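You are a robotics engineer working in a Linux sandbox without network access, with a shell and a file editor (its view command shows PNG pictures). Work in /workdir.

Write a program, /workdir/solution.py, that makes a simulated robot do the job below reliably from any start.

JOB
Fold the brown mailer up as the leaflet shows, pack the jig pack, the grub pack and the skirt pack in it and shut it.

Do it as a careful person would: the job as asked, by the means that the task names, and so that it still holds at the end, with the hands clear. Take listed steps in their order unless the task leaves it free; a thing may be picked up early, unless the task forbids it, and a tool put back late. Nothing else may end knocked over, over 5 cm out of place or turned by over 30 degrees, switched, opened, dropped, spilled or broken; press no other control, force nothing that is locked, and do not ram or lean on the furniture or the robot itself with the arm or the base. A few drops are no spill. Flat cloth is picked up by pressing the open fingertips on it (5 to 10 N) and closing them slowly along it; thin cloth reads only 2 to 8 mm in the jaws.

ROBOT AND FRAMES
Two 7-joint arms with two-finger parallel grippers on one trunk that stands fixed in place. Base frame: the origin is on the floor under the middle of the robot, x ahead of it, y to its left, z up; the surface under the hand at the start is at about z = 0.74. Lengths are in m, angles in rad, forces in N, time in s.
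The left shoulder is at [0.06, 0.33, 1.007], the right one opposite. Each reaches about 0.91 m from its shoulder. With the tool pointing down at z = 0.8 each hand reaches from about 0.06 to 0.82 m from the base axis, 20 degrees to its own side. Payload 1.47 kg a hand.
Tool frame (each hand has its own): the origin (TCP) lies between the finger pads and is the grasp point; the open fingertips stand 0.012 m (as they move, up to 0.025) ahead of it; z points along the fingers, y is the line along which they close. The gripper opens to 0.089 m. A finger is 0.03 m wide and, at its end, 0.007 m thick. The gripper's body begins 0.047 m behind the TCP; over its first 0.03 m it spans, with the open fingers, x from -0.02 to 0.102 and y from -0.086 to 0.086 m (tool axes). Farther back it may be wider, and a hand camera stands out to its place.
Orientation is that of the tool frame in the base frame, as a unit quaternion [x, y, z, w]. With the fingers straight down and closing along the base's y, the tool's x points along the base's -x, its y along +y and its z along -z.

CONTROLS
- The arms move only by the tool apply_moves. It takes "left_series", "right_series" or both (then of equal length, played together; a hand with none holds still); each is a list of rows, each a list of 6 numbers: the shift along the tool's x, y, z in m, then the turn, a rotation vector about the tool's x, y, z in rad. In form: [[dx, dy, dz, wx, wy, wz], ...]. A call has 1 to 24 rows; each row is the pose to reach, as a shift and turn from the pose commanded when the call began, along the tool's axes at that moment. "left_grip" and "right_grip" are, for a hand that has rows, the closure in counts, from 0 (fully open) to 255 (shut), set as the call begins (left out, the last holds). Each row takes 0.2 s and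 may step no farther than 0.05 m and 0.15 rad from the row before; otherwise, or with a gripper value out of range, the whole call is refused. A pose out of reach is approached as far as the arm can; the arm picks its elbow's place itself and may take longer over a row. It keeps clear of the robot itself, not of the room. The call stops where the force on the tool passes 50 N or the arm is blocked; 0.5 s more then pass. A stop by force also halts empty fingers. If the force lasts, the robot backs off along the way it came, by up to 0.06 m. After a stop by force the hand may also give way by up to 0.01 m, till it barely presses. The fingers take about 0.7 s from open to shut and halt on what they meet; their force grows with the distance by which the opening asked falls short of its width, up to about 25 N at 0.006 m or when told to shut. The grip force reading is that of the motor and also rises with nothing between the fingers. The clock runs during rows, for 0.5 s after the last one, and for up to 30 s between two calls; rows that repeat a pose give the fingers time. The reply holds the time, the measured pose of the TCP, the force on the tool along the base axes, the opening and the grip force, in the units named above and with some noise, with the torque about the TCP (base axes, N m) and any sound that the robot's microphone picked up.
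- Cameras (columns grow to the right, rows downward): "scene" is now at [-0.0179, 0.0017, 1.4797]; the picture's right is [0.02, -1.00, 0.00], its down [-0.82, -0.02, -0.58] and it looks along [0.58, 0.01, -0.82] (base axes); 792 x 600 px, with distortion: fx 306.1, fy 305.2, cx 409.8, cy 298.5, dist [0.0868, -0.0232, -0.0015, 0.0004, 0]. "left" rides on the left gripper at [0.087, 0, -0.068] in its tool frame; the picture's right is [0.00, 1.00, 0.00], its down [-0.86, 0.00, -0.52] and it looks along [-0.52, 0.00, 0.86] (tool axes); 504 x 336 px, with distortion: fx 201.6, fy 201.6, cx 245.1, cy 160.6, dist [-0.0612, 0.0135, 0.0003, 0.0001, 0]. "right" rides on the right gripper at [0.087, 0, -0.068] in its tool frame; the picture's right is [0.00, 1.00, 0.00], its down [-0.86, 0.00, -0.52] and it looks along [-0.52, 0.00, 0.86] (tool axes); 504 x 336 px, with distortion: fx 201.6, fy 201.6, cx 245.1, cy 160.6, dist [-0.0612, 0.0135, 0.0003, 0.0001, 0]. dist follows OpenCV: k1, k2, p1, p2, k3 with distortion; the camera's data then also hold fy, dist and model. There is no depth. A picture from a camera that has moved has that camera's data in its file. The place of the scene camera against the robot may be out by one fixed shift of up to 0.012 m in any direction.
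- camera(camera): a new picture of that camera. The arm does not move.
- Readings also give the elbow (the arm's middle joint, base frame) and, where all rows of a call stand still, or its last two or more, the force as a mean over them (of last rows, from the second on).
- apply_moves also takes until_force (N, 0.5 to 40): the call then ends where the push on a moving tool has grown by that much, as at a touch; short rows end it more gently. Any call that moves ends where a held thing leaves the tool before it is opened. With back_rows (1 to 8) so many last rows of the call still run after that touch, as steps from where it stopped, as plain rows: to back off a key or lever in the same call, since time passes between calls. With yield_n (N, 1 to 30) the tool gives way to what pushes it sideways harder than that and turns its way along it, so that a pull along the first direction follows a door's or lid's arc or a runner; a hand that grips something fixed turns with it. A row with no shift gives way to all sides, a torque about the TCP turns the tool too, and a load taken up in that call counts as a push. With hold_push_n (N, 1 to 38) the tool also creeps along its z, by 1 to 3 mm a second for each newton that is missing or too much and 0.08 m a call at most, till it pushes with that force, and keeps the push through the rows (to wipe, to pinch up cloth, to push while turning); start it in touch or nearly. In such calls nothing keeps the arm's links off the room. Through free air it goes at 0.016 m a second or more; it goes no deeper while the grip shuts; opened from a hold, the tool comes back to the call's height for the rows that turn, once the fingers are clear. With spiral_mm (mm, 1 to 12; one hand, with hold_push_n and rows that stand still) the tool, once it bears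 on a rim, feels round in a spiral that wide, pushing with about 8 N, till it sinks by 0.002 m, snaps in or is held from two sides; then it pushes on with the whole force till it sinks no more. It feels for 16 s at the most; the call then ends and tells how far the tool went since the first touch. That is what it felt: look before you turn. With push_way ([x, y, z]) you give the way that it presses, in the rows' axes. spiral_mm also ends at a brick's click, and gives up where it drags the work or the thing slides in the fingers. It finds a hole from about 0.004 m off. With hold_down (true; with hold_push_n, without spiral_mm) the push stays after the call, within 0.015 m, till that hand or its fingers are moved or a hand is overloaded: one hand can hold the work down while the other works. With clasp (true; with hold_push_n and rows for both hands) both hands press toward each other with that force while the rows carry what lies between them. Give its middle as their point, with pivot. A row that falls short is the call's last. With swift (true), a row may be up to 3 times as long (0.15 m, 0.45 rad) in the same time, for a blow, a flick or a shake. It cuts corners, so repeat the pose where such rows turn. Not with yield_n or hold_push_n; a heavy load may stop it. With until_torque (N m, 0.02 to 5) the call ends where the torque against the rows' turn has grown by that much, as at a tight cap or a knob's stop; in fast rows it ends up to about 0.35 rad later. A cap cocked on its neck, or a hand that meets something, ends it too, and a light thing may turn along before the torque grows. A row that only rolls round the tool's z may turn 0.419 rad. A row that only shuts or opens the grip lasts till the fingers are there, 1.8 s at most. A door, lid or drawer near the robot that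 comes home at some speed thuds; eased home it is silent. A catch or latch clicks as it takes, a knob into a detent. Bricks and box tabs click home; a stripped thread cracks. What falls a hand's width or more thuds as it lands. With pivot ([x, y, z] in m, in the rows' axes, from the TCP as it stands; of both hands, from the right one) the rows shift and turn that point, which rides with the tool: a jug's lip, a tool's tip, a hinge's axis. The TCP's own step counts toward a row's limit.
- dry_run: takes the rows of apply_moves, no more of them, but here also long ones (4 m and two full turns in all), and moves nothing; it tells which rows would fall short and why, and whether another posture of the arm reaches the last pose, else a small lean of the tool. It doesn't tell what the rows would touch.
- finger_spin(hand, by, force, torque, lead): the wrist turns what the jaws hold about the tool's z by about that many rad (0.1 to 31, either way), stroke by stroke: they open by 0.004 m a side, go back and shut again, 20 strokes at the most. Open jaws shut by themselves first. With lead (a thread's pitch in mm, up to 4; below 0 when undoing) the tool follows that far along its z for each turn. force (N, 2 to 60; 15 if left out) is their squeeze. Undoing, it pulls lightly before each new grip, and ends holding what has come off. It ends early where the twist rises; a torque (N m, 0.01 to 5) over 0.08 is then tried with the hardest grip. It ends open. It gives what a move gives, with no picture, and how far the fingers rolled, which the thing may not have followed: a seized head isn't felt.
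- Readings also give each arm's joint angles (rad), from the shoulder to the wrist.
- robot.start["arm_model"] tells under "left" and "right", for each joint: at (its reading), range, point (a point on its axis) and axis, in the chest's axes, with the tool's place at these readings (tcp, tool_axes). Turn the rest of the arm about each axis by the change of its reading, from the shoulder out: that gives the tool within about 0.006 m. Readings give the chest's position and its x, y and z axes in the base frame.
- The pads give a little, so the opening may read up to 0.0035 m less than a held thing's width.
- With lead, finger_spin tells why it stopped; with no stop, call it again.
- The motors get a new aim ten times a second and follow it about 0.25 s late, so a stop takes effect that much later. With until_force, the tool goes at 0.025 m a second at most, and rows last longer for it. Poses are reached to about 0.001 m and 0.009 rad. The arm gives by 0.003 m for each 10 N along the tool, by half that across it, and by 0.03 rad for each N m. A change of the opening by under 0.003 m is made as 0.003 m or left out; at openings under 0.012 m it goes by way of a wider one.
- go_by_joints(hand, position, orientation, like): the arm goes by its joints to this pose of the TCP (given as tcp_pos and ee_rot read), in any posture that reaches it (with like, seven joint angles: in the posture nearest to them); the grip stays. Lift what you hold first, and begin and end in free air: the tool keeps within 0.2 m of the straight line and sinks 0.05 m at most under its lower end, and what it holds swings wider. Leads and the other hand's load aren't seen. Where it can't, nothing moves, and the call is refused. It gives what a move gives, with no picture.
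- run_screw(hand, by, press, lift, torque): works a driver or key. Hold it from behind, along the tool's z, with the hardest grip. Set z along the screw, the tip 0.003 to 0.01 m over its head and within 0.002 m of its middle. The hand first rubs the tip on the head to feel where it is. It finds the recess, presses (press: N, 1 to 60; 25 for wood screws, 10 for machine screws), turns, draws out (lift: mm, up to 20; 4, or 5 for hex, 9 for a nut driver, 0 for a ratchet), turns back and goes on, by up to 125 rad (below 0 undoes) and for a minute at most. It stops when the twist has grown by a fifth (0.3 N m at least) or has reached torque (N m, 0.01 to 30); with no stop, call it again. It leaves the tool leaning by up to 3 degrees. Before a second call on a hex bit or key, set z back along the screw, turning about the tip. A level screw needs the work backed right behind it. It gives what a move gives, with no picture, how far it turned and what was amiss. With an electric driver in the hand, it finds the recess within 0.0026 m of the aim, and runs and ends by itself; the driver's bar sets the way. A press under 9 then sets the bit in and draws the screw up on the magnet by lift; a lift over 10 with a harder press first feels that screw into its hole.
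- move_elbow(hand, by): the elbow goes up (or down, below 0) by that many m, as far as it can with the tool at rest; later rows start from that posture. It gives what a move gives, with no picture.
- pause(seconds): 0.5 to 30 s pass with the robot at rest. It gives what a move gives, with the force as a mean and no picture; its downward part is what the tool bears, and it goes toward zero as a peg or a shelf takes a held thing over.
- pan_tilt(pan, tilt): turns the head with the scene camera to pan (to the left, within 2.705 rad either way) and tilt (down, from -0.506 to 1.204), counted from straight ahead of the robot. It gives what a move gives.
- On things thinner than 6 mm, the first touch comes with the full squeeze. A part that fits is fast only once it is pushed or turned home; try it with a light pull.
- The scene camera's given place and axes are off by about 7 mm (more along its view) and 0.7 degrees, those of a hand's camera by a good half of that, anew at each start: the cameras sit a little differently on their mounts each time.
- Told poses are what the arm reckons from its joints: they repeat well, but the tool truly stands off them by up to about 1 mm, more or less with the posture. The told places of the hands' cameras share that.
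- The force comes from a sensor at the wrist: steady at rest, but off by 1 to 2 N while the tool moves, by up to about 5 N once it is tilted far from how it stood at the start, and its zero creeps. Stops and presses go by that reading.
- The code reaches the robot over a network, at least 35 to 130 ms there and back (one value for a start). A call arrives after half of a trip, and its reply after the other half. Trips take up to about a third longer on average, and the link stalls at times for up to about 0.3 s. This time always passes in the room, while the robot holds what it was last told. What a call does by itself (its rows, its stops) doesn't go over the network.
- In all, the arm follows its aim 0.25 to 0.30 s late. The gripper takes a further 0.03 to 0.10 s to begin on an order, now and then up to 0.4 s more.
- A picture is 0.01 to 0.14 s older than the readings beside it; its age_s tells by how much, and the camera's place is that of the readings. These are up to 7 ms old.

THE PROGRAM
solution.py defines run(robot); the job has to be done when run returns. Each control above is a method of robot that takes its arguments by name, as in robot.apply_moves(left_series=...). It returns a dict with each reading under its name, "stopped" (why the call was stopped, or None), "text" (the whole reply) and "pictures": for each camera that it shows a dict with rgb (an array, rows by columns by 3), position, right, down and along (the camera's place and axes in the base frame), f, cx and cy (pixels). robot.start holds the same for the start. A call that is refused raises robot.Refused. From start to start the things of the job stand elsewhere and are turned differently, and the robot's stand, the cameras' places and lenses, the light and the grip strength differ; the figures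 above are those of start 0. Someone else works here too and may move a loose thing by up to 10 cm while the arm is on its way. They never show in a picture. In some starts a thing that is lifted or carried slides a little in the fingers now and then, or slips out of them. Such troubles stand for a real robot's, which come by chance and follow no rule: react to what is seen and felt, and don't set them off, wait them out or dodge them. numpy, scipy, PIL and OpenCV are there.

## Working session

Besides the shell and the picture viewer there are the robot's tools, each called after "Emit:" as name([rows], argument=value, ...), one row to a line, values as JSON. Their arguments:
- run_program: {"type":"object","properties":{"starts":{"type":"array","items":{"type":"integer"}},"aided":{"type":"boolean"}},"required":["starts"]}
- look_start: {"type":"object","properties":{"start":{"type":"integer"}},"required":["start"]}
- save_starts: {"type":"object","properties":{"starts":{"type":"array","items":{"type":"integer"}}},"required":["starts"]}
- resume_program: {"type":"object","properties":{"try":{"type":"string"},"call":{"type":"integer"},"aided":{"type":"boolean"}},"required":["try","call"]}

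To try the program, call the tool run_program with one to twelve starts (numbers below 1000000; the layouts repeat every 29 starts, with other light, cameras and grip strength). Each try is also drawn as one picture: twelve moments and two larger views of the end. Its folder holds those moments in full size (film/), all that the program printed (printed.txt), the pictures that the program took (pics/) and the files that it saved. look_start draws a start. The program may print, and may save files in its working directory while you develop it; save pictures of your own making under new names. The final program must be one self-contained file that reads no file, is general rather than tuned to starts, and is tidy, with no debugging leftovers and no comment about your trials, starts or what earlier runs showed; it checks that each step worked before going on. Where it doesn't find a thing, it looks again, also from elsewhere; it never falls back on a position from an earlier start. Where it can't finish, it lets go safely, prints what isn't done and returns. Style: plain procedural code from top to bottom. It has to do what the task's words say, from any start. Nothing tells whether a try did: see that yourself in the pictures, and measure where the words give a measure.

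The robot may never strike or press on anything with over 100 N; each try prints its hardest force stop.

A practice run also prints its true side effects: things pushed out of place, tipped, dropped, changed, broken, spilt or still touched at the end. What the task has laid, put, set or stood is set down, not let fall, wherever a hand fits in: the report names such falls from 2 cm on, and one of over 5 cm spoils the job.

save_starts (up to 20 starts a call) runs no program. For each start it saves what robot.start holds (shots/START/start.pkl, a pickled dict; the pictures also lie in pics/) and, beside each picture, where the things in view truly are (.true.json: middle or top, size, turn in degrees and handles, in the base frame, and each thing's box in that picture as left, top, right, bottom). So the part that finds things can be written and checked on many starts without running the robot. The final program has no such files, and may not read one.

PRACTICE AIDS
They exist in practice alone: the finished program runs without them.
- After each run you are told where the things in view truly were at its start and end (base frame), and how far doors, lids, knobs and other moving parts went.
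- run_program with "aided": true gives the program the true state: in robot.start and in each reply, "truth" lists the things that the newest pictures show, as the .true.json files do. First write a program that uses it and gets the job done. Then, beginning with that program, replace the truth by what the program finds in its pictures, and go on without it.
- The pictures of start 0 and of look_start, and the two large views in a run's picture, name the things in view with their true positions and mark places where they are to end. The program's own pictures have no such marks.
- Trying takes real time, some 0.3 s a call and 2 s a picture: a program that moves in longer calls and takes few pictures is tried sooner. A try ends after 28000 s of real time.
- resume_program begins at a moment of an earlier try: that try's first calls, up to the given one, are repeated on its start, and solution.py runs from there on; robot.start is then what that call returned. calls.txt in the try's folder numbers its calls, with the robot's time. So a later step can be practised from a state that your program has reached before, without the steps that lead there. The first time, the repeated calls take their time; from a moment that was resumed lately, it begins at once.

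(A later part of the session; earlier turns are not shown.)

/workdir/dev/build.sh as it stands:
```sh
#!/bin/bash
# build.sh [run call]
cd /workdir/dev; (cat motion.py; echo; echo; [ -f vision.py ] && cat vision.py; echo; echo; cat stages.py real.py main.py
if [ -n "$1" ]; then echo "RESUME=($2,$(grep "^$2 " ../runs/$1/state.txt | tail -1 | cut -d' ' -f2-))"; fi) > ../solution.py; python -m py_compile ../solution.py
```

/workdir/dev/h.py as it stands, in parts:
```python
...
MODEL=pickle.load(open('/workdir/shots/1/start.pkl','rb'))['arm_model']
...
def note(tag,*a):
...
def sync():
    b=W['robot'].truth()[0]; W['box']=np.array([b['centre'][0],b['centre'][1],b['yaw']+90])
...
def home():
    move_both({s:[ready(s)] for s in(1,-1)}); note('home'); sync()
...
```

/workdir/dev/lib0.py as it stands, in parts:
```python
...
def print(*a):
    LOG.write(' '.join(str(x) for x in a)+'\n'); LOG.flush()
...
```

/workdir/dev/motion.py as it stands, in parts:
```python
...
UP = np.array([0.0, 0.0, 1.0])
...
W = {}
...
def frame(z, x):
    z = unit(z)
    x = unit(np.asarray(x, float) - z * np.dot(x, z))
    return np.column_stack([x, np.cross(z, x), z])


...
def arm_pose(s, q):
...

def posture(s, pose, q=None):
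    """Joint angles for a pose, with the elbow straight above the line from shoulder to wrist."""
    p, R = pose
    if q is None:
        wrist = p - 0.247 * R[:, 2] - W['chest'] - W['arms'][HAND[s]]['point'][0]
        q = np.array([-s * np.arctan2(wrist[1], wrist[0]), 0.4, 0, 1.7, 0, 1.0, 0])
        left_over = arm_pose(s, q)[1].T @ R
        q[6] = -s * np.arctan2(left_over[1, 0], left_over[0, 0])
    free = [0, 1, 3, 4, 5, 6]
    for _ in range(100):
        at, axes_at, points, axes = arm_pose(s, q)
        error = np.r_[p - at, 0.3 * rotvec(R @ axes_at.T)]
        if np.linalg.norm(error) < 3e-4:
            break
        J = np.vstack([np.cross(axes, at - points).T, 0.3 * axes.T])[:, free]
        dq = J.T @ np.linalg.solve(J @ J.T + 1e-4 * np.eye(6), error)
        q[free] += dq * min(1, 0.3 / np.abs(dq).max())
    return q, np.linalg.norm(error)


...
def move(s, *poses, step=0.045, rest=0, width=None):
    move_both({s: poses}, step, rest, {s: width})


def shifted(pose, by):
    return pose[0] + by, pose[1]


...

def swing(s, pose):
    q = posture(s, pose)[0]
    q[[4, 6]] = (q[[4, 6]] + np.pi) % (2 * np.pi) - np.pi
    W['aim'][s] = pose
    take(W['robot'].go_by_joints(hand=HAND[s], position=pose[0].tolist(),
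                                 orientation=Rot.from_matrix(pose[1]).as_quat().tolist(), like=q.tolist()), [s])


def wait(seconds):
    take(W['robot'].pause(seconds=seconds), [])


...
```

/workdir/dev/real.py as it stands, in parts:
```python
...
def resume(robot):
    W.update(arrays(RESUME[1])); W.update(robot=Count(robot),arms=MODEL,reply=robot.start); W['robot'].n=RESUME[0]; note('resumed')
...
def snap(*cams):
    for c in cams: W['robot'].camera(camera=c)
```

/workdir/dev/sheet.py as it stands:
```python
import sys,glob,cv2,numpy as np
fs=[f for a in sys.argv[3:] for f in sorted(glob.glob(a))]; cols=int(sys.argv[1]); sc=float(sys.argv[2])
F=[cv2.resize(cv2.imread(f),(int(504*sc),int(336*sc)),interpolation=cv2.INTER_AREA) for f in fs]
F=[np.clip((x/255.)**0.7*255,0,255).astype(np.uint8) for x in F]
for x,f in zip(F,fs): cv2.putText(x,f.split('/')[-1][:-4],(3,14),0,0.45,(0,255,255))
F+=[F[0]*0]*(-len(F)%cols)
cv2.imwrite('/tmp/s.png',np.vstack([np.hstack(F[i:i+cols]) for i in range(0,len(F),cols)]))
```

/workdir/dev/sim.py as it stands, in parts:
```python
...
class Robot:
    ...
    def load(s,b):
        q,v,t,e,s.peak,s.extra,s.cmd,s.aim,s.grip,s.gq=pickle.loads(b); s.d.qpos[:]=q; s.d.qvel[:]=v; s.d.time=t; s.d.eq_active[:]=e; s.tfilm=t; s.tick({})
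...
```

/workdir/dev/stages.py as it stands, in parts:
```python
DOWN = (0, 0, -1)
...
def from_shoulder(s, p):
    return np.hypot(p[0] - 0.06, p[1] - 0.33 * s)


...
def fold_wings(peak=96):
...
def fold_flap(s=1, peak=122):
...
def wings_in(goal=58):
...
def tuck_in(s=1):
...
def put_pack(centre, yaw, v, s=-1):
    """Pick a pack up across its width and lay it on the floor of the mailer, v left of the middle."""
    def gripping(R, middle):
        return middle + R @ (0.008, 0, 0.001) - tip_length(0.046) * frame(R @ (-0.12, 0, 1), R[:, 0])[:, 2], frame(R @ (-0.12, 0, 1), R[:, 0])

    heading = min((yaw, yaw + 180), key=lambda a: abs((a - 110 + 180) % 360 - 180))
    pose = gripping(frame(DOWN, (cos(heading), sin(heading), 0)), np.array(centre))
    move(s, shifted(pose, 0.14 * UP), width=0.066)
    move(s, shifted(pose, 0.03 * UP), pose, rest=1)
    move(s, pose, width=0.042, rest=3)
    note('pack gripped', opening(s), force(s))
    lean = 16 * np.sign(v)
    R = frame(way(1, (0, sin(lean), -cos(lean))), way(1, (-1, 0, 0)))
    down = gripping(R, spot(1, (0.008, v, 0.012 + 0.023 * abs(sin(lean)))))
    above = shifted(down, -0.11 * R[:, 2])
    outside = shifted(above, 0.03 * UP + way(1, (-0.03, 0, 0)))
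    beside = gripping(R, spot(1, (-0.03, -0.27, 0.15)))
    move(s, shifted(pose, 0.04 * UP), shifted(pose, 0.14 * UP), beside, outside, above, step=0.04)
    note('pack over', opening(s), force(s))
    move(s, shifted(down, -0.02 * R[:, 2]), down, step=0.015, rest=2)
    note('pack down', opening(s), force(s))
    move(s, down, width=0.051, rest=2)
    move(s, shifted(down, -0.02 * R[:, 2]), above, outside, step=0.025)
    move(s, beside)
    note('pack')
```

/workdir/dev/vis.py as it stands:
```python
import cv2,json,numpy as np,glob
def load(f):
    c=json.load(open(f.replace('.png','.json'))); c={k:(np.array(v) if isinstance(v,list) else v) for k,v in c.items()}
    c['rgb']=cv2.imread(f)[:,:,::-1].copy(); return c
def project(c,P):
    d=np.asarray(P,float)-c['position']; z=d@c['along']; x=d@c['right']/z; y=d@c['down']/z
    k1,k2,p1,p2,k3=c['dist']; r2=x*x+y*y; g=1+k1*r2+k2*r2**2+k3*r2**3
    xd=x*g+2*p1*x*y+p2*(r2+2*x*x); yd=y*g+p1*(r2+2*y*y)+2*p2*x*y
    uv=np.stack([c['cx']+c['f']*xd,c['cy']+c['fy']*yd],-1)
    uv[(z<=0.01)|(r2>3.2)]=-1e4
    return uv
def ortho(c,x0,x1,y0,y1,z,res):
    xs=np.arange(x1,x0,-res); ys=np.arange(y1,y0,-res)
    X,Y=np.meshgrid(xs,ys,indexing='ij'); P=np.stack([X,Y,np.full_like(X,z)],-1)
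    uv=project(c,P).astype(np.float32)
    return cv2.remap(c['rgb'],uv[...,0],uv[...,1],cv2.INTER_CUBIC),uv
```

```bash
cd /workdir; ls runs/044_start9/film; python - <<'E'
import pickle,glob,json
for n in (0,1,2,9,14):
    print(n,[ (x['name'],x['centre']) for x in json.load(open(glob.glob(f'shots/{n}/pics/*scene.true.json')[0])) if 'mailer' not in x['name']] if True else '')
E
python dev/sheet.py 5 0.72 'shots/*/pics/*scene.png'
```

```text
00_374s.png
01_374s.png
02_394s.png
03_394s.png
04_394s.png
05_394s.png
06_416s.png
07_416s.png
08_416s.png
09_416s.png
10_419s.png
11_419s.pngTraceback (most recent call last):
  File "<stdin>", line 3, in <module>
TypeError: string indices must be integers, not 'str'
```

View /workdir/runs/044_start9/film.png

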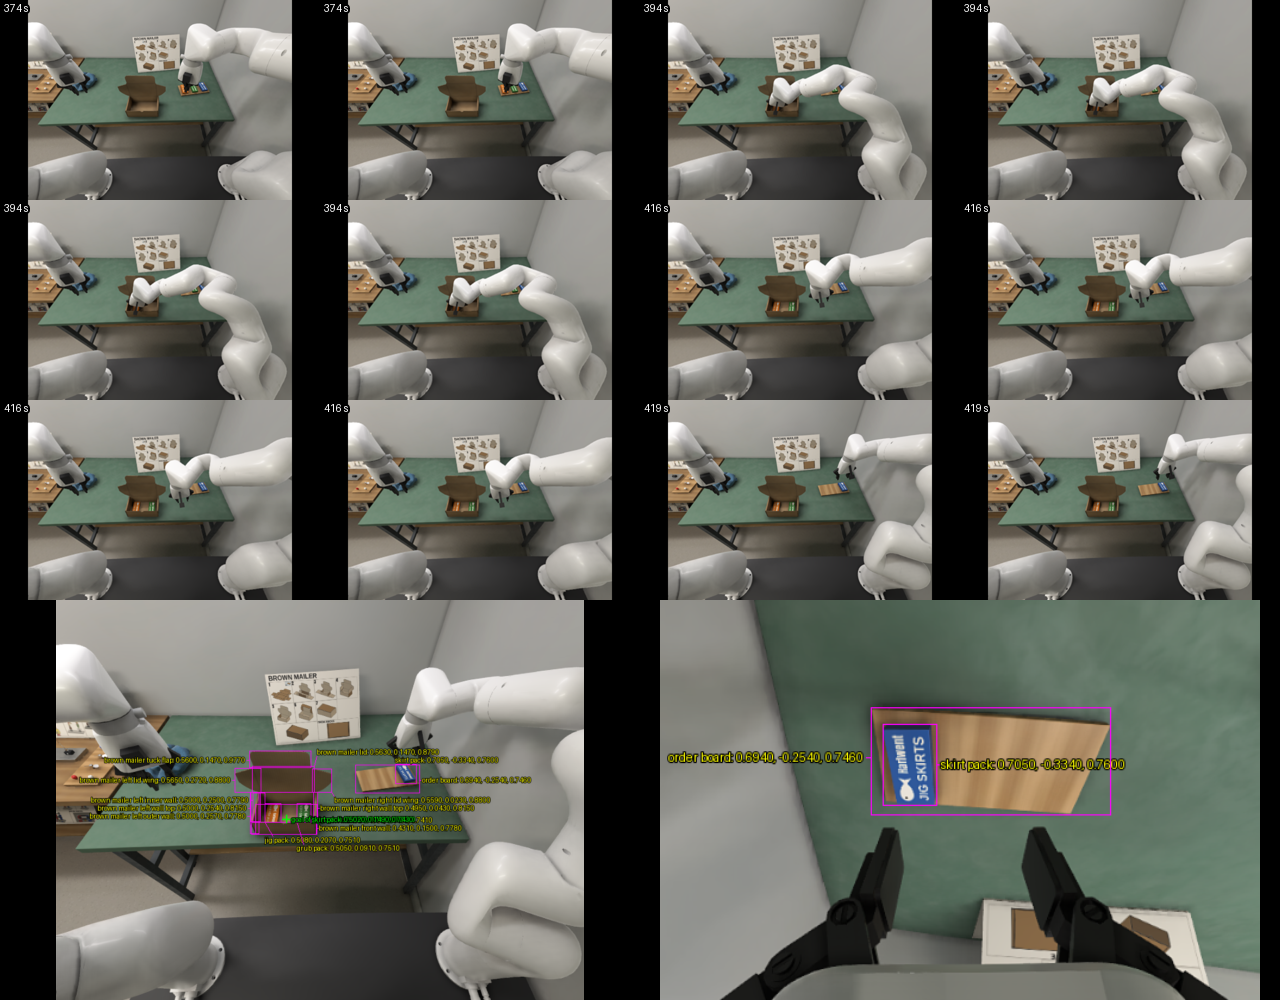

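```bash
cd /workdir; cat shots/9/pics/*scene.true.json | head -c 900; echo; ls shots/9/pics; python - <<'E'
import sys; sys.path.insert(0,'dev')
from vis import *
ims=[]
for n in range(20):
    f=glob.glob(f'shots/{n}/pics/*scene.png')[0]; c=load(f)
    im,_=ortho(c,0.1,1.1,-0.8,0.9,0.74,0.005); im=np.ascontiguousarray(im[:,:,::-1])
    for y in (-0.4,-0.5,-0.6): cv2.line(im,(int((0.9-y)/0.005),170),(int((0.9-y)/0.005),200),(0,255,255))
    cv2.putText(im,str(n),(3,14),0,0.5,(0,255,255)); ims.append(im[:200,:340])
cv2.imwrite('/tmp/s.png',np.vstack([np.hstack(ims[i:i+4]) for i in range(0,20,4)]))
E
```

```text
{"time_s": 0.0, "things": [{"name": "brown mailer", "centre": [0.573, 0.24, 0.741], "size": [0.216, 0.133, 0.003], "yaw": -78.0, "tilt": 0, "foot_top_z": [0.74, 0.743], "box": [273, 279, 361, 333]}, {"name": "jig pack", "centre": [0.682, -0.175, 0.76], "size": [0.095, 0.046, 0.016], "yaw": -175.0, "tilt": 0, "foot_top_z": [0.752, 0.768], "box": [457, 253, 482, 282]}, {"name": "brown mailer inside", "top": [0.577, 0.241, 0.743], "size": [0.172, 0.106], "yaw": -78.0}, {"name": "grub pack", "centre": [0.694, -0.254, 0.76], "size": [0.095, 0.046, 0.016], "yaw": -172.0, "tilt": 0, "foot_top_z": [0.752, 0.768], "box": [487, 250, 511, 279]}, {"name": "skirt pack", "centre": [0.705, -0.334, 0.76], "size": [0.095, 0.046, 0.016], "yaw": -168.0, "tilt": 0, "foot_top_z": [0.752, 0.768], "box": [509, 251, 531, 275]}, {"name": "brown mailer front wall", "centre": [0.472, 0.219, 0.741], "moves": "turns
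000_left.json
000_left.png
000_left.true.json
000_right.json
000_right.png
000_right.true.json
000_scene.json
000_scene.png
000_scene.true.json
```

View /tmp/s.png

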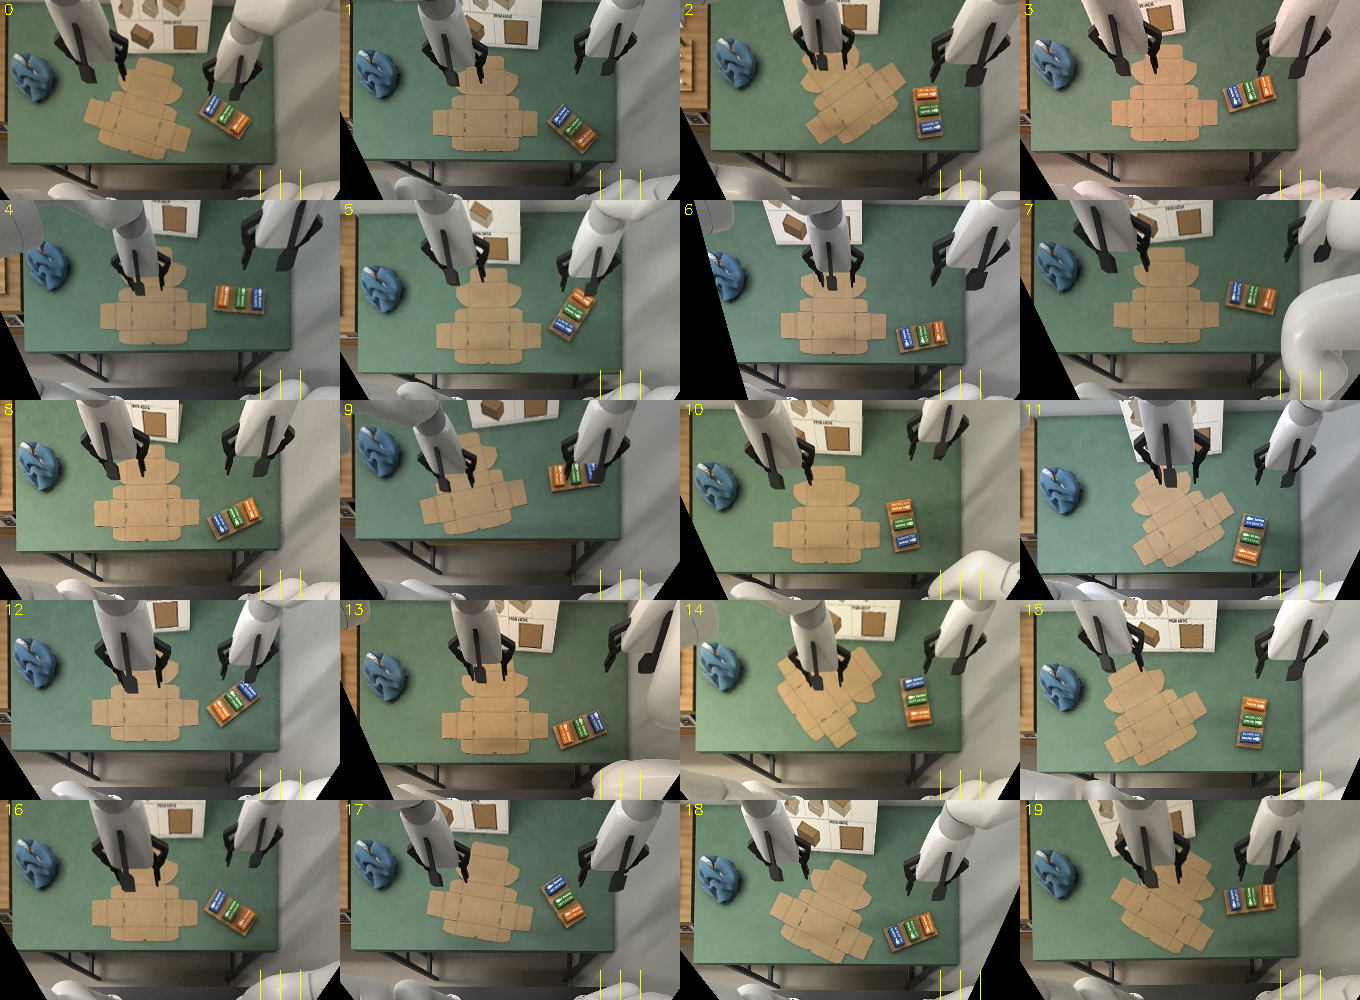

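```bash
cd /workdir; python - <<'E'
s=open('dev/motion.py').read()
s=s.replace('''def posture(s, pose, q=None):
    """Joint angles for a pose, with the elbow straight above the line from shoulder to wrist."""''','''def posture(s, pose, q=None, inward=0.0):
    """Joint angles for a pose, with the elbow above the line from shoulder to wrist or swung inward."""''')
s=s.replace("0.4, 0, 1.7, 0, 1.0, 0])","0.4, -inward, 1.7, 0, 1.0, 0])")
s=s.replace('''def swing(s, pose):
    q = posture(s, pose)[0]''','''def swing(s, pose, inward=0.0):
    q = posture(s, pose, inward=inward)[0]''')
open('dev/motion.py','w').write(s)
E
cat > /tmp/t.py <<'E'
from h import *
W.update(arms=MODEL,chest=np.array([0,0,1.007]))
for p in ((0.705,-0.334,0.9),(0.5,-0.39,0.9),(0.33,-0.3,0.9)):
  for inw in (-0.5,0,0.3,0.6):
    for s in(-1,):
        q,e=posture(s,(np.array(p),frame(DOWN,(-1,0,0))),inward=inw); print(p,inw,q,round(e,4),arm_pose(s,q)[2][[3,5]].ravel())
E
cd dev; python /tmp/t.py 2>&1 || PYTHONPATH=. python /tmp/t.py
```

```text
Traceback (most recent call last):
  File "/tmp/t.py", line 1, in <module>
    from h import *
ModuleNotFoundError: No module named 'h'Traceback (most recent call last):
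  File "/tmp/t.py", line 1, in <module>
    from h import *
  File "/workdir/dev/h.py", line 2, in <module>
    import sim, numpy as np
  File "/workdir/dev/sim.py", line 2, in <module>
    import numpy as np, mujoco, cv2, pickle, re
ModuleNotFoundError: No module named 'cv2'
```

```bash
cd /workdir/dev; echo "PP=$PYTHONPATH"; PYTHONPATH=$PYTHONPATH:. python /tmp/t.py
```

```text
(0.705, -0.334, 0.9) -0.5 [-0.3363  0.7245  0.5     1.2809 -0.345   1.2205 -2.9668] 0.0 [ 0.2842 -0.3817  1.1958  0.6301 -0.3473  1.1469]
(0.705, -0.334, 0.9) 0 [-0.0062  0.6677  0.      1.2909  0.0001  1.1831  3.1354] 0.0 [ 0.2826 -0.3314  1.2045  0.629  -0.3336  1.1469]
(0.705, -0.334, 0.9) 0.3 [ 0.1959  0.6875 -0.3     1.2877  0.203   1.1959  3.0276] 0.0 [ 0.2834 -0.3015  1.2016  0.6294 -0.3254  1.1469]
(0.705, -0.334, 0.9) 0.6 [ 0.3842  0.7503 -0.6     1.2768  0.4196  1.2382  2.9172] 0.0 [ 0.2857 -0.2708  1.1917  0.6309 -0.3171  1.1469]
(0.5, -0.39, 0.9) -0.5 [-0.6357 -0.0016  0.5     2.2464  0.001   0.8968 -3.2779] 0.0 [ 0.1116 -0.3369  1.3     0.4247 -0.3797  1.1469]
(0.5, -0.39, 0.9) 0 [-0.1356 -0.0016  0.      2.2466  0.      0.8967  3.006 ] 0.0001 [ 0.1116 -0.3371  1.3     0.4246 -0.3798  1.1469]
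(0.5, -0.39, 0.9) 0.3 [ 0.1649 -0.002  -0.3     2.247  -0.0004  0.8966  3.0066] 0.0003 [ 0.1115 -0.3372  1.3001  0.4246 -0.3796  1.1469]
(0.5, -0.39, 0.9) 0.6 [ 0.4646 -0.0018 -0.6     2.2465 -0.0013  0.8967  3.0071] 0.0 [ 0.1116 -0.3374  1.3     0.4247 -0.3798  1.1469]
(0.33, -0.3, 0.9) -0.5 [-0.397  -0.7141  0.5     2.7855  0.3731  1.0382 -3.3433] 0.0 [-0.0751 -0.2461  1.2586  0.2555 -0.2848  1.1469]
(0.33, -0.3, 0.9) 0 [ 0.1106 -0.6357  0.      2.7995  0.      0.978  -3.031 ] 0.0 [-0.0709 -0.3446  1.2739  0.2545 -0.3084  1.1469]
(0.33, -0.3, 0.9) 0.3 [ 0.4117 -0.6618 -0.3     2.7948 -0.2179  0.9978  3.4335] 0.0 [-0.0625 -0.4005  1.2689  0.2572 -0.3219  1.1469]
(0.33, -0.3, 0.9) 0.6 [ 0.7253 -0.7555 -0.6     2.7785 -0.4568  1.0708  3.6363] 0.0 [-0.047  -0.4645  1.25    0.2631 -0.3361  1.1469]
```

```bash
cd /workdir; python - <<'E'
s=open('dev/stages.py').read()
s=s.replace('''    heading = min((yaw, yaw + 180), key=lambda a: abs((a - 110 + 180) % 360 - 180))
''','''    bearing = np.degrees(np.arctan2(centre[1] + 0.33, centre[0] - 0.06))
    heading = bearing - 20 + (yaw - bearing + 20) % 180
''')
s=s.replace('''    move(s, shifted(pose, 0.14 * UP), width=0.066)
    move(s, shifted(pose, 0.03 * UP), pose, rest=1)''','''    swing(s, shifted(pose, 0.14 * UP), 0.4 * (from_shoulder(s, centre) > 0.5))
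    move(s, shifted(pose, 0.03 * UP), pose, rest=1, width=0.066)''')
open('dev/stages.py','w').write(s)
E
cat > dev/main.py <<'E'
def main(robot):
    resume(robot)
    for c,y,v in (((0.705,-0.334,0.76),-168,0),):
        put_pack(c,y,v)
    home(); snap('scene'); wait(0.5); sync()
    fold_wings(); snap('scene'); wait(0.5); sync(); fold_flap(); home(); snap('scene'); wait(0.5); sync(); wings_in(); snap('scene'); wait(0.5); sync(); note('seen'); tuck_in(); home(); snap('scene'); wait(3); note('end')
E
dev/build.sh 044_start9 212
```

```text
(no output)
```

Emit:
resume_program(try="044_start9", call=212, aided=true)

```text
start 9: the program ran to its end; ended at 549 s after 68 calls; force stops 0; side effects: none; picture: runs/045_start9/film.png
truly, at the start (base frame, m): brown mailer middle [0.573, 0.24, 0.741], turned -78.0 degrees; jig pack middle [0.682, -0.175, 0.76], turned -175.0 degrees; brown mailer inside top [0.577, 0.241, 0.743], turned -78.0 degrees; grub pack middle [0.694, -0.254, 0.76], turned -172.0 degrees; skirt pack middle [0.705, -0.334, 0.76], turned -168.0 degrees; brown mailer front wall middle [0.472, 0.219, 0.741], turned to 0.0 degrees (shut 90.0, open 0.0); brown mailer left front ear middle [0.446, 0.352, 0.741], turned to -0.0 degrees (shut 90.0, open 0.0); brown mailer right front ear middle [0.501, 0.087, 0.741], turned to -0.0 degrees (shut 90.0, open 0.0); brown mailer left outer wall middle [0.543, 0.382, 0.741], turned to 0.0 degrees (shut 90.0, open 0.0); brown mailer right outer wall middle [0.602, 0.098, 0.741], turned to 0.0 degrees (shut 90.0, open 0.0); brown mailer left wall top middle [0.535, 0.421, 0.741], turned to 0.0 degrees (shut 90.0, open 0.0); brown mailer back wall middle [0.674, 0.261, 0.741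], turned to -0.0 degrees (shut 90.0, open 0.0); brown mailer right wall top middle [0.61, 0.059, 0.741], turned to 0.0 degrees (shut 90.0, open 0.0); brown mailer left inner wall middle [0.527, 0.46, 0.741], turned to 0.0 degrees (shut 90.0, open 0.0); brown mailer left back ear middle [0.645, 0.393, 0.741], turned to 0.0 degrees (shut 90.0, open 0.0); brown mailer right inner wall middle [0.618, 0.021, 0.741], turned to 0.0 degrees (shut 90.0, open 0.0)
truly, at the end (base frame, m): brown mailer middle [0.523, 0.142, 0.741], turned -98.0 degrees; brown mailer inside top [0.527, 0.141, 0.743], turned -98.0 degrees; grub pack middle [0.521, 0.081, 0.751], turned 173.0 degrees; brown mailer right wall top middle [0.508, 0.037, 0.815], turned to 82.8 degrees (shut 90.0, open 0.0); brown mailer right lid wing middle [0.503, 0.046, 0.811], turned to 88.8 degrees (shut 90.0, open 0.0); brown mailer left wall top middle [0.538, 0.246, 0.815], turned to 84.0 degrees (shut 90.0, open 0.0); brown mailer left lid wing middle [0.531, 0.239, 0.811], turned to 88.8 degrees (shut 90.0, open 0.0); brown mailer right front ear middle [0.473, 0.043, 0.776], turned to 89.6 degrees (shut 90.0, open 0.0); brown mailer right outer wall middle [0.508, 0.034, 0.778], turned to 89.7 degrees (shut 90.0, open 0.0); brown mailer right inner wall middle [0.509, 0.041, 0.779], turned to 96.6 degrees (shut 90.0, open 0.0); brown mailer right back ear middle [0.543, 0.032, 0.776], turned to 89.6 degrees (shut 90.0, open 0.0); brown mailer tuck flap middle [0.438, 0.154, 0.845], turned to 45.7 degrees (shut 90.0, open 0.0); brown mailer left outer wall middle [0.539, 0.249, 0.778], turned to 89.7 degrees (shut 90.0, open 0.0); brown mailer lid middle [0.527, 0.141, 0.837], turned to 68.8 degrees (shut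 90.0, open 0.0); brown mailer front wall middle [0.458, 0.151, 0.778], turned to 91.0 degrees (shut 90.0, open 0.0); brown mailer back wall middle [0.588, 0.132, 0.778], turned to 91.0 degrees (shut 90.0, open 0.0)
truly, parts that move: brown mailer front wall turns from 90 (shut) to 0 (open) degrees: 0 at the start, 0 to 91.1 on the way, 91 at the end; brown mailer left front ear turns from 90 (shut) to 0 (open) degrees: -0 at the start, -0 to 89.6 on the way, 89.6 at the end; brown mailer right front ear turns from 90 (shut) to 0 (open) degrees: -0 at the start, -0 to 89.6 on the way, 89.6 at the end; brown mailer left outer wall turns from 90 (shut) to 0 (open) degrees: 0 at the start, 0 to 89.7 on the way, 89.7 at the end; brown mailer right outer wall turns from 90 (shut) to 0 (open) degrees: 0 at the start, 0 to 89.7 on the way, 89.7 at the end; brown mailer left wall top turns from 90 (shut) to 0 (open) degrees: 0 at the start, 0 to 84 on the way, 84 at the end; brown mailer back wall turns from 90 (shut) to 0 (open) degrees: -0 at the start, -0 to 91.1 on the way, 91 at the end; brown mailer right wall top turns from 90 (shut) to 0 (open) degrees: 0 at the start, 0 to 83.7 on the way, 82.8 at the end
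```

```bash
cd /workdir; cat runs/045_start9/log.txt
```

```text
415.9 #212 resumed brow(0.498, 0.149, 0.741, -1.0, 0) jig (0.508, 0.207, 0.751, 269.0, 0) grub(0.505, 0.091, 0.751, 269.0, 0) skir(0.705, -0.334, 0.76, -78.0, 0) RWT=84 ROW=90 RFE=90 RIW=96 RBE=90 LLW=1 lid=2 TF=1 LWT=82 FW=90 elbowL[0.01 0.32 1.3 ] elbowR[ 0.12 -0.3   1.3 ]
422.4 #215 pack gripped 0.0456 [-0.9 -0.1  0. ] skir(0.705, -0.335, 0.76, -78.0, 0) LFE=90 LOW=90 LIW=97 LBE=90 elbowR[ 0.33 -0.29  1.13]
430.9 #217 pack over 0.0456 [-1.  -0.1 -0.4] skir(0.507, 0.149, 0.862, 89.0, 0) BW=90 elbowR[ 0.21 -0.18  1.21]
433.5 #218 pack down 0.0456 [-0.8  0.1  0.3] skir(0.507, 0.149, 0.752, 89.0, 0)
439.1 #221 pack skir(0.507, 0.149, 0.751, 89.0, 0) elbowR[ 0.08 -0.32  1.3 ]
447.2 #225 home 
456.1 #230 wings gripped 0.0027 0.0027 [0.1  0.14 0.06] [-1.  -0.1  0. ] brow(0.498, 0.148, 0.741, -1.0, 0) jig (0.508, 0.206, 0.751, 270.0, 0) grub(0.506, 0.09, 0.751, 270.0, 0) skir(0.507, 0.148, 0.751, 90.0, 0) LLW=-0 lid=0 elbowL[0.18 0.34 1.28] elbowR[ 0.19 -0.26  1.27]
460.7 #231 wings in [0.6 1.6 0.7] [-0.6 -1.   1.8] brow(0.498, 0.149, 0.742, -1.0, 0) jig (0.508, 0.208, 0.751, 269.0, 0) grub(0.506, 0.091, 0.751, 269.0, 0) skir(0.507, 0.15, 0.751, 90.0, 0) LLW=96 RLW=96 elbowL[0.04 0.28 1.3 ] elbowR[ 0.11 -0.2   1.27]
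465.6 #234 wings brow(0.498, 0.148, 0.741, -1.0, 0) jig (0.508, 0.206, 0.751, 269.0, 0) grub(0.505, 0.09, 0.751, 269.0, 0) skir(0.507, 0.148, 0.751, 90.0, 0) RLW=50 LLW=50 elbowR[ 0.06 -0.37  1.3 ]
474.3 #239 flap gripped 0.0027 [-0.   0.4  0. ] brow(0.498, 0.148, 0.742, -1.0, 0) grub(0.506, 0.09, 0.751, 270.0, 0) TF=-1 elbowL[0.17 0.34 1.28]
482.4 #241 flap in [-2.1  1.2  4.6] brow(0.529, 0.146, 0.741, -2.0, 0) jig (0.539, 0.204, 0.751, 268.0, 0) grub(0.535, 0.088, 0.751, 269.0, 0) skir(0.537, 0.146, 0.751, 89.0, 0) TF=107 LWT=84 lid=14 LIW=96 RLW=49 elbowL[0.26 0.37 1.23]
488.5 #244 flap brow(0.51, 0.147, 0.741, -1.0, 0) jig (0.519, 0.206, 0.751, 269.0, 0) grub(0.516, 0.089, 0.751, 269.0, 0) skir(0.518, 0.148, 0.751, 89.0, 0) TF=54 lid=2 elbowL[-0.01  0.33  1.3 ]
493.2 #247 home 
499.9 #251 clasp -0.003 [-0.1  3.3  0.1] [-0.3 -4.5  0.1] brow(0.51, 0.147, 0.741, -2.0, 0) jig (0.519, 0.206, 0.751, 268.0, 0) LLW=88 RLW=84 elbowL[0.23 0.38 1.25] elbowR[ 0.22 -0.26  1.25]
501.1 #252 clasp -0.005274755818077679 [-0.2  5.4  0.1] [-0.7 -6.2  1. ] brow(0.51, 0.147, 0.741, -1.0, 0) jig (0.519, 0.206, 0.751, 269.0, 0) LLW=90 RLW=88 lid=0
502.3 #253 clasp -0.007072766968127916 [ 0.   7.  -0.2] [-0.8 -7.8  1.2] LLW=91 RLW=89
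503.5 #254 clasp -0.008468672979158693 [ 0.3  8.1 -0.4] [-1.1 -8.5  1.3] LLW=92
504.7 #255 clasp -0.009644597007407307 [ 0.4  9.2 -0.6] [-1.  -9.7  1.6] RLW=91
508.7 #257 lid 20 [ 1.4 11.6  2.6] [ -1.1 -11.7   5.9] brow(0.511, 0.147, 0.741, -1.0, 0) grub(0.517, 0.089, 0.751, 269.0, 0) LLW=93 RLW=93 lid=18
510.9 #258 lid 38 [ 0.1 12.2  2.2] [ -1.6 -12.4   5.4] jig (0.52, 0.206, 0.751, 269.0, 0)
513.5 #259 lid 58.0 [ 0.4 12.9 -0.3] [ -0.9 -12.6   4.6] brow(0.512, 0.147, 0.741, -1.0, 0) jig (0.521, 0.206, 0.751, 269.0, 0) grub(0.518, 0.089, 0.751, 269.0, 0) skir(0.52, 0.148, 0.751, 89.0, 0)
516.7 #260 wings inside brow(0.505, 0.147, 0.741, -2.0, 0) jig (0.514, 0.205, 0.751, 268.0, 0) grub(0.51, 0.089, 0.751, 269.0, 0) skir(0.512, 0.147, 0.751, 89.0, 0) LLW=88 RLW=88
517.8 #262 seen 
524.0 #264 tuck (46, 82) [-0.4 -0.5  1.7] [-0.5 -0.4  0.3] brow(0.502, 0.147, 0.741, -2.0, 0) jig (0.512, 0.206, 0.751, 268.0, 0) grub(0.507, 0.089, 0.751, 268.0, 0) skir(0.51, 0.147, 0.751, 88.0, 0) TF=80 lid=49 BW=91 elbowL[0.03 0.32 1.3 ] elbowR[ 0.22 -0.19  1.22]
526.4 #265 tuck (53, 118) [-1.2  0.9  1.2] [-0.3 -0.2  1.2] brow(0.524, 0.142, 0.741, -8.0, 0) jig (0.536, 0.2, 0.751, 262.0, 0) grub(0.522, 0.082, 0.751, 263.0, 0) skir(0.529, 0.141, 0.751, 83.0, 0) TF=90 lid=59
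527.8 #266 tuck (62, 116) [-1.5  0.   0.1] [ 0.9 -0.1  2.4] brow(0.525, 0.141, 0.741, -8.0, 0) jig (0.538, 0.199, 0.751, 262.0, 0) grub(0.522, 0.081, 0.751, 263.0, 0) skir(0.53, 0.141, 0.751, 83.0, 0) TF=80 lid=66
529.2 #267 tuck (71, 107) [ 0.3  0.  -0.3] [-0.  -0.5  1.3] brow(0.524, 0.141, 0.741, -8.0, 0) jig (0.537, 0.199, 0.751, 262.0, 0) grub(0.521, 0.081, 0.751, 263.0, 0) skir(0.53, 0.14, 0.751, 82.0, 0) TF=58 lid=74 LLW=89
530.4 #268 tuck (76, 102) [ 0.4 -0.  -0.3] [ 0.3 -0.   2.2] brow(0.523, 0.141, 0.741, -8.0, 0) grub(0.521, 0.081, 0.751, 262.0, 0) skir(0.529, 0.14, 0.751, 82.0, 0) lid=78 RLW=89
531.9 #269 guide away elbowL[-0.11  0.3   1.25]
533.3 #270 shut 82 [ 0.1 -0.5  3. ] grub(0.52, 0.081, 0.751, 262.0, 0) lid=82
534.7 #271 shut 88 [-1.5 -1.1  6. ] lid=86 TF=52
535.9 #272 shut 92 [-3.2 -3.  11.1] brow(0.524, 0.141, 0.741, -9.0, 0) jig (0.537, 0.2, 0.751, 262.0, 0) grub(0.521, 0.081, 0.751, 262.0, 0) FW=91 TF=48 RWT=83
537.1 #273 shut 95 [-4.8 -5.2 16.4] skir(0.529, 0.141, 0.751, 82.0, 0) lid=87 TF=44
538.3 #274 shut 98 [-5.9 -5.6 21.2] brow(0.525, 0.142, 0.741, -8.0, 0) jig (0.538, 0.201, 0.751, 262.0, 0) grub(0.522, 0.082, 0.751, 263.0, 0) skir(0.53, 0.142, 0.751, 82.0, 0) TF=41
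540.5 #275 shut brow(0.523, 0.142, 0.741, -8.0, 0) jig (0.536, 0.2, 0.751, 262.0, 0) grub(0.521, 0.081, 0.751, 263.0, 0) skir(0.529, 0.141, 0.751, 83.0, 0) lid=69 TF=46
545.0 #278 home elbowL[0.   0.32 1.3 ] elbowR[ 0.05 -0.34  1.3 ]
548.7 #280 end 
real 351 s
```

```bash
cd /workdir/dev; sed -n 1,135p sim.py; cat exp.py
```

```text
"""Rough local stand-in for the robot and the mailer (floating hands)."""
import numpy as np, mujoco, cv2, pickle, re
from scipy.spatial.transform import Rotation as Rot
T=0.0015
EAR=[(0.003,0),(0.071,0),(0.068,0.038),(0.055,0.063),(0.006,0.063),(0.003,0.060)]
WING=[(0.003,0),(0.0045,0.011),(0.009,0.021),(0.0155,0.031),(0.025,0.041),(0.038,0.051),(0.057,0.0635),(0.100,0.0635),(0.1225,0)]
TUCK=[(0,-0.0925),(0.046,-0.0925),(0.060,-0.086),(0.066,-0.072),(0.066,0.072),(0.060,0.086),(0.046,0.0925),(0,0.0925)]
def rect(x0,x1,y0,y1): return [(x0,y0),(x1,y0),(x1,y1),(x0,y1)]
def panels():
    P=[('front wall','base',(-0.0665,0),(0,1,0),rect(-0.0735,0,-0.105,0.105),0.21),
       ('back wall','base',(0.0665,0),(0,-1,0),rect(0,0.0725,-0.105,0.105),0.21),
       ('lid','back wall',(0.0725,0),(0,-1,0),rect(0,0.130,-0.097,0.097),0.194),
       ('tuck flap','lid',(0.130,0),(0,-1,0),TUCK,0.185)]
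    for n,s in(('left',1),('right',-1)):
        P+=[(n+' front ear','front wall',(0,s*0.105),(s,0,0),[(-a,s*b) for a,b in EAR],0.068),
            (n+' back ear','back wall',(0,s*0.105),(s,0,0),[(a,s*b) for a,b in EAR],0.068),
            (n+' lid wing','lid',(0,s*0.097),(s,0,0),[(a,s*b) for a,b in WING],0.12),
            (n+' outer wall','base',(0,s*0.108),(s,0,0),rect(-0.068,0.068,0,s*0.073),0.136),
            (n+' wall top',n+' outer wall',(0,s*0.073),(s,0,0),rect(-0.061,0.061,0,s*0.007),0.122),
            (n+' inner wall',n+' wall top',(0,s*0.007),(s,0,0),rect(-0.061,0.061,0,s*0.0712),0.122)]
    return P
PAN=panels()
def f3(v): return ' '.join('%.6g'%x for x in v)
def build(lay,mu_t=0.4,mu_f=0.65,mu_c=0.4):
    A=[]
    def mesh(n,V): A.append('<mesh name="%s" vertex="%s"/>'%(n,f3(np.ravel(V))))
    def slab(n,poly):
        poly=np.array(poly,float); a=abs(cv2.contourArea((poly*1000).astype(np.float32)))*1e-6
        at='name="%s" class="card" mass="%g"'%(n,a*0.5)
        if len(poly)==4:
            lo,hi=poly.min(0),poly.max(0); return '<geom %s type="box" pos="%s 0" size="%s %g"/>'%(at,f3((lo+hi)/2),f3((hi-lo)/2),T)
        mesh(n,[(x,y,z) for x,y in poly for z in(-T,T)]); return '<geom %s type="mesh" mesh="%s"/>'%(at,n)
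    def kids(par):
        s=''
        for n,p,o,ax,poly,L in PAN:
            if p==par: s+='<body name="%s" pos="%s 0"><joint name="%s" axis="%s" range="-100 178" armature="2e-5" damping="0.002" frictionloss="%g"/>%s%s</body>'%(n,f3(o),n,f3(ax),0.08*L,slab(n,poly),kids(n))
        return s
    x,y,yaw=lay['box']
    W='<body name="base" pos="%g %g 0.7415" euler="0 0 %g"><freejoint name="base"/>%s%s</body>'%(x,y,yaw+90,slab('base',rect(-0.0665,0.0665,-0.108,0.108)),kids('base'))
    x,y,yaw=lay['board']; t=np.radians(yaw)
    W+='<body name="order board" pos="%g %g 0.746" euler="0 0 %g"><freejoint/><geom name="board" type="box" size="0.06 0.12 0.006" mass="0.2" rgba="0.5 0.3 0.15 1"/></body>'%(x,y,yaw)
    for i,(n,c) in enumerate((('jig','0.9 0.4 0.1'),('grub','0.2 0.7 0.2'),('skirt','0.2 0.3 0.9'))):
        W+='<body name="%s pack" pos="%g %g 0.76" euler="0 0 %g"><freejoint name="%s"/><geom name="%s" type="box" size="0.0475 0.023 0.008" mass="0.03" rgba="%s 1"/></body>'%(n,x-(i-1)*0.08*np.sin(t),y+(i-1)*0.08*np.cos(t),yaw,n,n,c)
    E='';U=''
    for s in(1,-1):
        mesh('fin%d'%s,[(x*w,s*y,z) for x in(-1,1) for y,z,w in((-0.0235,0.0605,0.015),(-0.0205,0.0605,0.015),(-0.019,0.059,0.015),(-0.019,0.023,0.015),(-0.0235,0.023,0.015))])
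        mesh('rib%d'%s,[(x*0.009,s*y,z) for x in(-1,1) for y,z in((-0.019,0.053),(-0.013,0.053),(0.007,0.002),(0.0,-0.007),(-0.021,0.012))])
    for h,yy in(('left',0.2),('right',-0.2)):
        b='<body name="%s" gravcomp="1">'%h
        for a,k in zip(('1 0 0','0 1 0','0 0 1'),(2000,2000,1800)): b+='<joint type="slide" axis="%s" stiffness="%g" damping="170"/>'%(a,k)
        b+='<joint type="ball" stiffness="80" damping="6" armature="0.1"/><inertial pos="0 0 0" mass="5" diaginertia="0.01 0.01 0.01"/>'
        mesh(h+'body',[(x*a,y*c,z) for x in(-1,1) for y in(-1,1) for a,c,z in((0.019,0.048,-0.047),(0.021,0.051,-0.075),(0.036,0.045,-0.11),(0.037,0.037,-0.15))])
        b+='<geom class="hand" name="%s body" type="mesh" mesh="%sbody" rgba=".9 .9 .9 1"/>'%(h,h)
        b+='<geom class="hand" name="%s box" type="box" pos="-0.047 0 -0.102" size="0.013 0.02 0.023" rgba=".7 .7 .7 1"/>'%h
        b+='<geom class="hand" name="%s camera" type="box" pos="0.086 0 -0.073" size="0.016 0.013 0.013"/><geom class="hand" name="%s bracket" type="box" pos="0.055 0 -0.082" size="0.03 0.008 0.004"/>'%(h,h)
        b+='<geom class="hand" name="%s wrist" type="cylinder" pos="0 0 -0.22" size="0.047 0.07" rgba=".9 .9 .9 1"/>'%h
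        for s in(1,-1):
            n='%s%d'%(h,s)
            b+='<body gravcomp="1" pos="0 %g -0.0909"><joint name="%sd" axis="%d 0 0" armature="0.005" damping="0.3"/><geom class="hand" name="%s knuckle" type="capsule" fromto="0 0 0 0 %g 0.042" size="0.007"/>'%(s*0.035,n,s,n,s*0.0355)
            b+='<geom class="hand" name="%s elbow" type="box" pos="0 %g 0.022" size="0.012 0.006 0.012" euler="%g 0 0"/>'%(n,s*0.026,-s*40)
            b+='<body gravcomp="1" pos="0 %g 0.042039"><joint name="%sf" axis="%d 0 0" armature="0.005"/><geom class="hand" name="%s pad" type="box" pos="0 %g 0.042" size="0.015 0.002 0.019"/><geom class="hand" name="%s finger" type="mesh" mesh="fin%d"/><geom class="hand" name="%s rib" type="mesh" mesh="rib%d"/></body></body>'%(s*0.035465,n,-s,n,-s*0.024,n,s,n,s)
            b+='<body gravcomp="1" pos="0 %g -0.0759"><joint name="%si" axis="%d 0 0" armature="0.005"/><geom class="hand" name="%s link" type="box" pos="0 %g 0.021" size="0.015 0.005 0.032" euler="%g 0 0"/></body>'%(s*0.02,n,s,n,s*0.0177,-s*40.1)
            E+='<joint joint1="%sf" joint2="%sd" solref="0.003 1" solimp="0.99 0.999 0.001"/><joint joint1="%si" joint2="%sd" solref="0.003 1"/>'%(n,n,n,n)
        E+='<joint joint1="%s1d" joint2="%s-1d" solref="0.003 1" solimp="0.99 0.999 0.001"/>'%(h,h)
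        U+='<position joint="%s1d" kp="42" forcerange="-2.6 2.6"/>'%h
        W+=b+'</body>'
    for n,s in(('left',1),('right',-1)):
        E+='<connect name="%s latch" body1="%s inner wall" body2="base" anchor="0 %g 0" active="false" solref="0.01 1"/>'%(n,n,s*0.072)
    fx=lay.get('front',0.28)
    xml='''<mujoco><option timestep="0.001" integrator="implicitfast" cone="elliptic" impratio="20"/><default><geom solref="0.004 1" solimp="0.95 0.99 0.001" friction="%g" contype="1" conaffinity="7"/>
    <default class="card"><geom rgba="0.75 0.58 0.38 1" friction="%g"/></default><default class="hand"><geom rgba=".25 .25 .25 1" mass="0.02" friction="%g" priority="1" contype="2" conaffinity="1"/></default></default>
    <asset>%s</asset><worldbody><geom name="table" type="box" pos="%g 0.2 0.72" size="0.35 0.7 0.02" rgba=".3 .45 .35 1" priority="1"/><geom name="platform" type="box" pos="-0.147 0 0.72" size="0.3 0.6 0.02" rgba=".15 .15 .15 1"/><geom name="leaflet" type="box" pos="%g 0.1 0.87" size="0.003 0.21 0.13" rgba="1 1 1 1"/>%s</worldbody><equality>%s</equality><actuator>%s</actuator></mujoco>'''%(mu_t,mu_c,mu_f,''.join(A),fx+0.35,fx+0.56,W,E,U)
        n=m.geom(g).name
        if re.match(r'right(1|-1)? (body|box|camera|bracket|wrist|knuckle|elbow|pad|finger|rib|link)',n): m.geom_contype[g]=4; m.geom_conaffinity[g]=3
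        elif m.geom_contype[g]==2: m.geom_conaffinity[g]=5
        if re.search(r' (body|box|camera|bracket|wrist|knuckle|elbow|link)$',m.geom(g).name): pass
        gs=np.where(m.geom_bodyid==b)[0]
        if len(gs): m.body_contype[b]=np.bitwise_or.reduce(m.geom_contype[gs]); m.body_conaffinity[b]=np.bitwise_or.reduce(m.geom_conaffinity[gs])
    for n,s in(('left',1),('right',-1)): m.eq_data[m.eq(n+' latch').id,3:6]=[0,s*0.101,0.001]
    return m
WID=([0,30,60,90,120,150,180,210,230,240,250,255],[0.0888,0.0789,0.0677,0.0576,0.0467,0.0367,0.0257,0.0156,0.0095,0.0056,0.0024,-0.006])
def w2q(w): return np.arccos((w/2+0.026003-0.035)/0.055)-np.arctan2(0.042039,0.035465)
def q2w(q): return 2*(0.035+0.055*np.cos(q+np.arctan2(0.042039,0.035465))-0.026003)
class Refused(Exception): pass
class Robot:
    Refused=Refused
    def __init__(s,lay,model=None,**kw):
        s.m=build(lay,**kw); s.d=mujoco.MjData(s.m); m,d=s.m,s.d; s.model=model
        s.j=np.array([m.joint(p[0]).id for p in PAN]); s.qa=m.jnt_qposadr[s.j]; s.da=m.jnt_dofadr[s.j]; s.L=np.array([p[5] for p in PAN])
        s.peak=np.zeros(len(PAN)); s.extra=np.zeros(len(PAN)); s.names=[p[0] for p in PAN]
        s.hq={h:m.jnt_qposadr[m.body(h).jntadr[0]] for h in('left','right')}
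        s.cmd={h:(np.array([0.42,y,1.03]),np.diag([-1.,1,-1])) for h,y in(('left',0.2),('right',-0.2))}
        s.aim={h:[s.cmd[h][0].copy(),Rot.from_matrix(s.cmd[h][1])] for h in s.cmd}
        s.grip={h:0 for h in s.cmd}; s.gq={h:0. for h in s.cmd}; s.F={h:np.zeros(6) for h in s.cmd}
        for h in s.cmd: s.setspring(h); d.qpos[s.hq[h]:s.hq[h]+7]=m.qpos_spring[s.hq[h]:s.hq[h]+7]
        s.gn=[re.sub(r'(left|right)-?1 (pad|finger)',r'\1 tip',re.sub(r'(left|right)-?1 (rib|link|knuckle|elbow)',r'\1 \2',m.geom(g).name)) for g in range(m.ngeom)]; s.loud=25; s.n=0; s.pairs=None; s.flap=True; s.frames=[]; s.seen={}; s.watch=None; s.check=None; s.film=0; s.tfilm=0; s.view=None; s.latch=True
        s.hb={h:[b for b in range(m.nbody) if m.body_rootid[b]==m.body(h).id] for h in s.cmd}
        s.tick({}); s.start=s.reply(); s.start['arm_model']=model
    def save(s): return pickle.dumps((s.d.qpos,s.d.qvel,s.d.time,s.d.eq_active,s.peak,s.extra,s.cmd,s.aim,s.grip,s.gq))
    def load(s,b):
        q,v,t,e,s.peak,s.extra,s.cmd,s.aim,s.grip,s.gq=pickle.loads(b); s.d.qpos[:]=q; s.d.qvel[:]=v; s.d.time=t; s.d.eq_active[:]=e; s.tfilm=t; s.tick({})
    def setspring(s,h):
        a=s.hq[h]; s.m.qpos_spring[a:a+3]=s.aim[h][0]; s.m.qpos_spring[a+3:a+7]=s.aim[h][1].as_quat()[[3,0,1,2]]
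    def tick(s,tgt):
        m,d=s.m,s.d
        for i,h in enumerate(s.cmd):
            p,R=tgt.get(h) or (s.cmd[h][0],Rot.from_matrix(s.cmd[h][1])); a=s.aim[h]
            a[0]=a[0]+0.17*(p-a[0]); a[1]=Rot.from_rotvec(0.17*(R*a[1].inv()).as_rotvec())*a[1]; s.setspring(h)
            s.gq[h]+=np.clip(w2q(np.interp(s.grip[h],*WID))-s.gq[h],-0.026,0.026); d.ctrl[i]=s.gq[h]
        for k in range(4):
            th=np.degrees(d.qpos[s.qa]); s.peak=np.maximum(s.peak,th); p=s.peak
            rest=np.maximum(0,0.55*p-7)*np.clip((p-13)/20,0,1)+s.extra
            M=np.interp(p,[0,14,60,100,130,180],[0,1.33,1.3,0.93,0.78,0.75])*s.L
            k=np.where(p<14,0.095*s.L,M/np.maximum(p-rest+s.extra,1))
            m.jnt_stiffness[s.j]=np.degrees(k); m.qpos_spring[s.qa]=np.radians(rest)
            mujoco.mj_step(m,d,5)
        s.extra+=0.02/3*np.maximum(0,np.where(th>p-8,0.057*p*(p>20),0)-s.extra)
        mujoco.mj_rnePostConstraint(m,d)
        for h in s.cmd:
            w=d.cfrc_ext[s.hb[h]].sum(0); s.F[h]=np.r_[w[3:],w[:3]+np.cross(d.subtree_com[m.body(h).id]-d.body(h).xpos,w[3:])]
        for n,sg in(('left',1),('right',-1)):
            b=d.body(n+' inner wall'); B=d.body('base'); e=B.xmat.reshape(3,3).T@(b.xpos+b.xmat.reshape(3,3)@[0,sg*0.072,0]-B.xpos)-[0,sg*0.101,0.001]
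            if s.latch and abs(e[1])<0.002 and abs(e[2])<0.0015 and not d.eq_active[m.eq(n+' latch').id]: d.eq_active[m.eq(n+' latch').id]=1; print('      [click %s]'%n)
        f=np.zeros(6)
        for i in range(d.ncon):
            c=d.contact[i]; a,b=c.geom
            if m.geom_contype[a]>1 or m.geom_contype[b]>1:
                mujoco.mj_contactForce(m,d,i,f); k=tuple(sorted((s.gn[a],s.gn[b])))
                val=f[0] if f[0]>0.05 else -1
                if val>s.seen.get(k,-1): s.seen[k]=val
        s.n+=1
def run(robot):
    init(robot); t0=time.time()
    robot.camera(camera='scene'); S['last']=robot.pause(seconds=0.5)
    C=np.r_[tr()['pose'][0][:2],0.74]
    v=0.075
    H=C+[-0.0665,v,0.0015]
    Rl=frame([0.45,-0.35,-0.85],[0,1,0])
    def pos(th,r=0.055):
        t=np.radians(th); return H+r*np.array([-np.cos(t),0,np.sin(t)])+0.008*np.array([-np.sin(t),0,-np.cos(t)])
    S['cmd']['left']=(pos(130)-TIP*Rl[:,2],Rl)
    def to(a,b):
        play({'left':[(pos(x)-TIP*Rl[:,2],Rl) for x in np.linspace(a,b,8)[1:]]}); return tr().get('front wall')
    for T in (5,10,15,30,60,120):
        t1=time.time()
        while T>0: S['last']=robot.pause(seconds=min(30,T)); T-=30
        print(S['last']['time_s'],tr().get('front wall'),mf('left'),'real',time.time()-t1,'rest',to(130,50)); to(50,130)
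    to(130,50)
    for i in range(3):
        S['last']=robot.pause(seconds=30); print(tr().get('front wall'))
    print('to 92',to(50,92),'rest',to(92,50))
    print('real',time.time()-t0,S['last']['time_s'])
```

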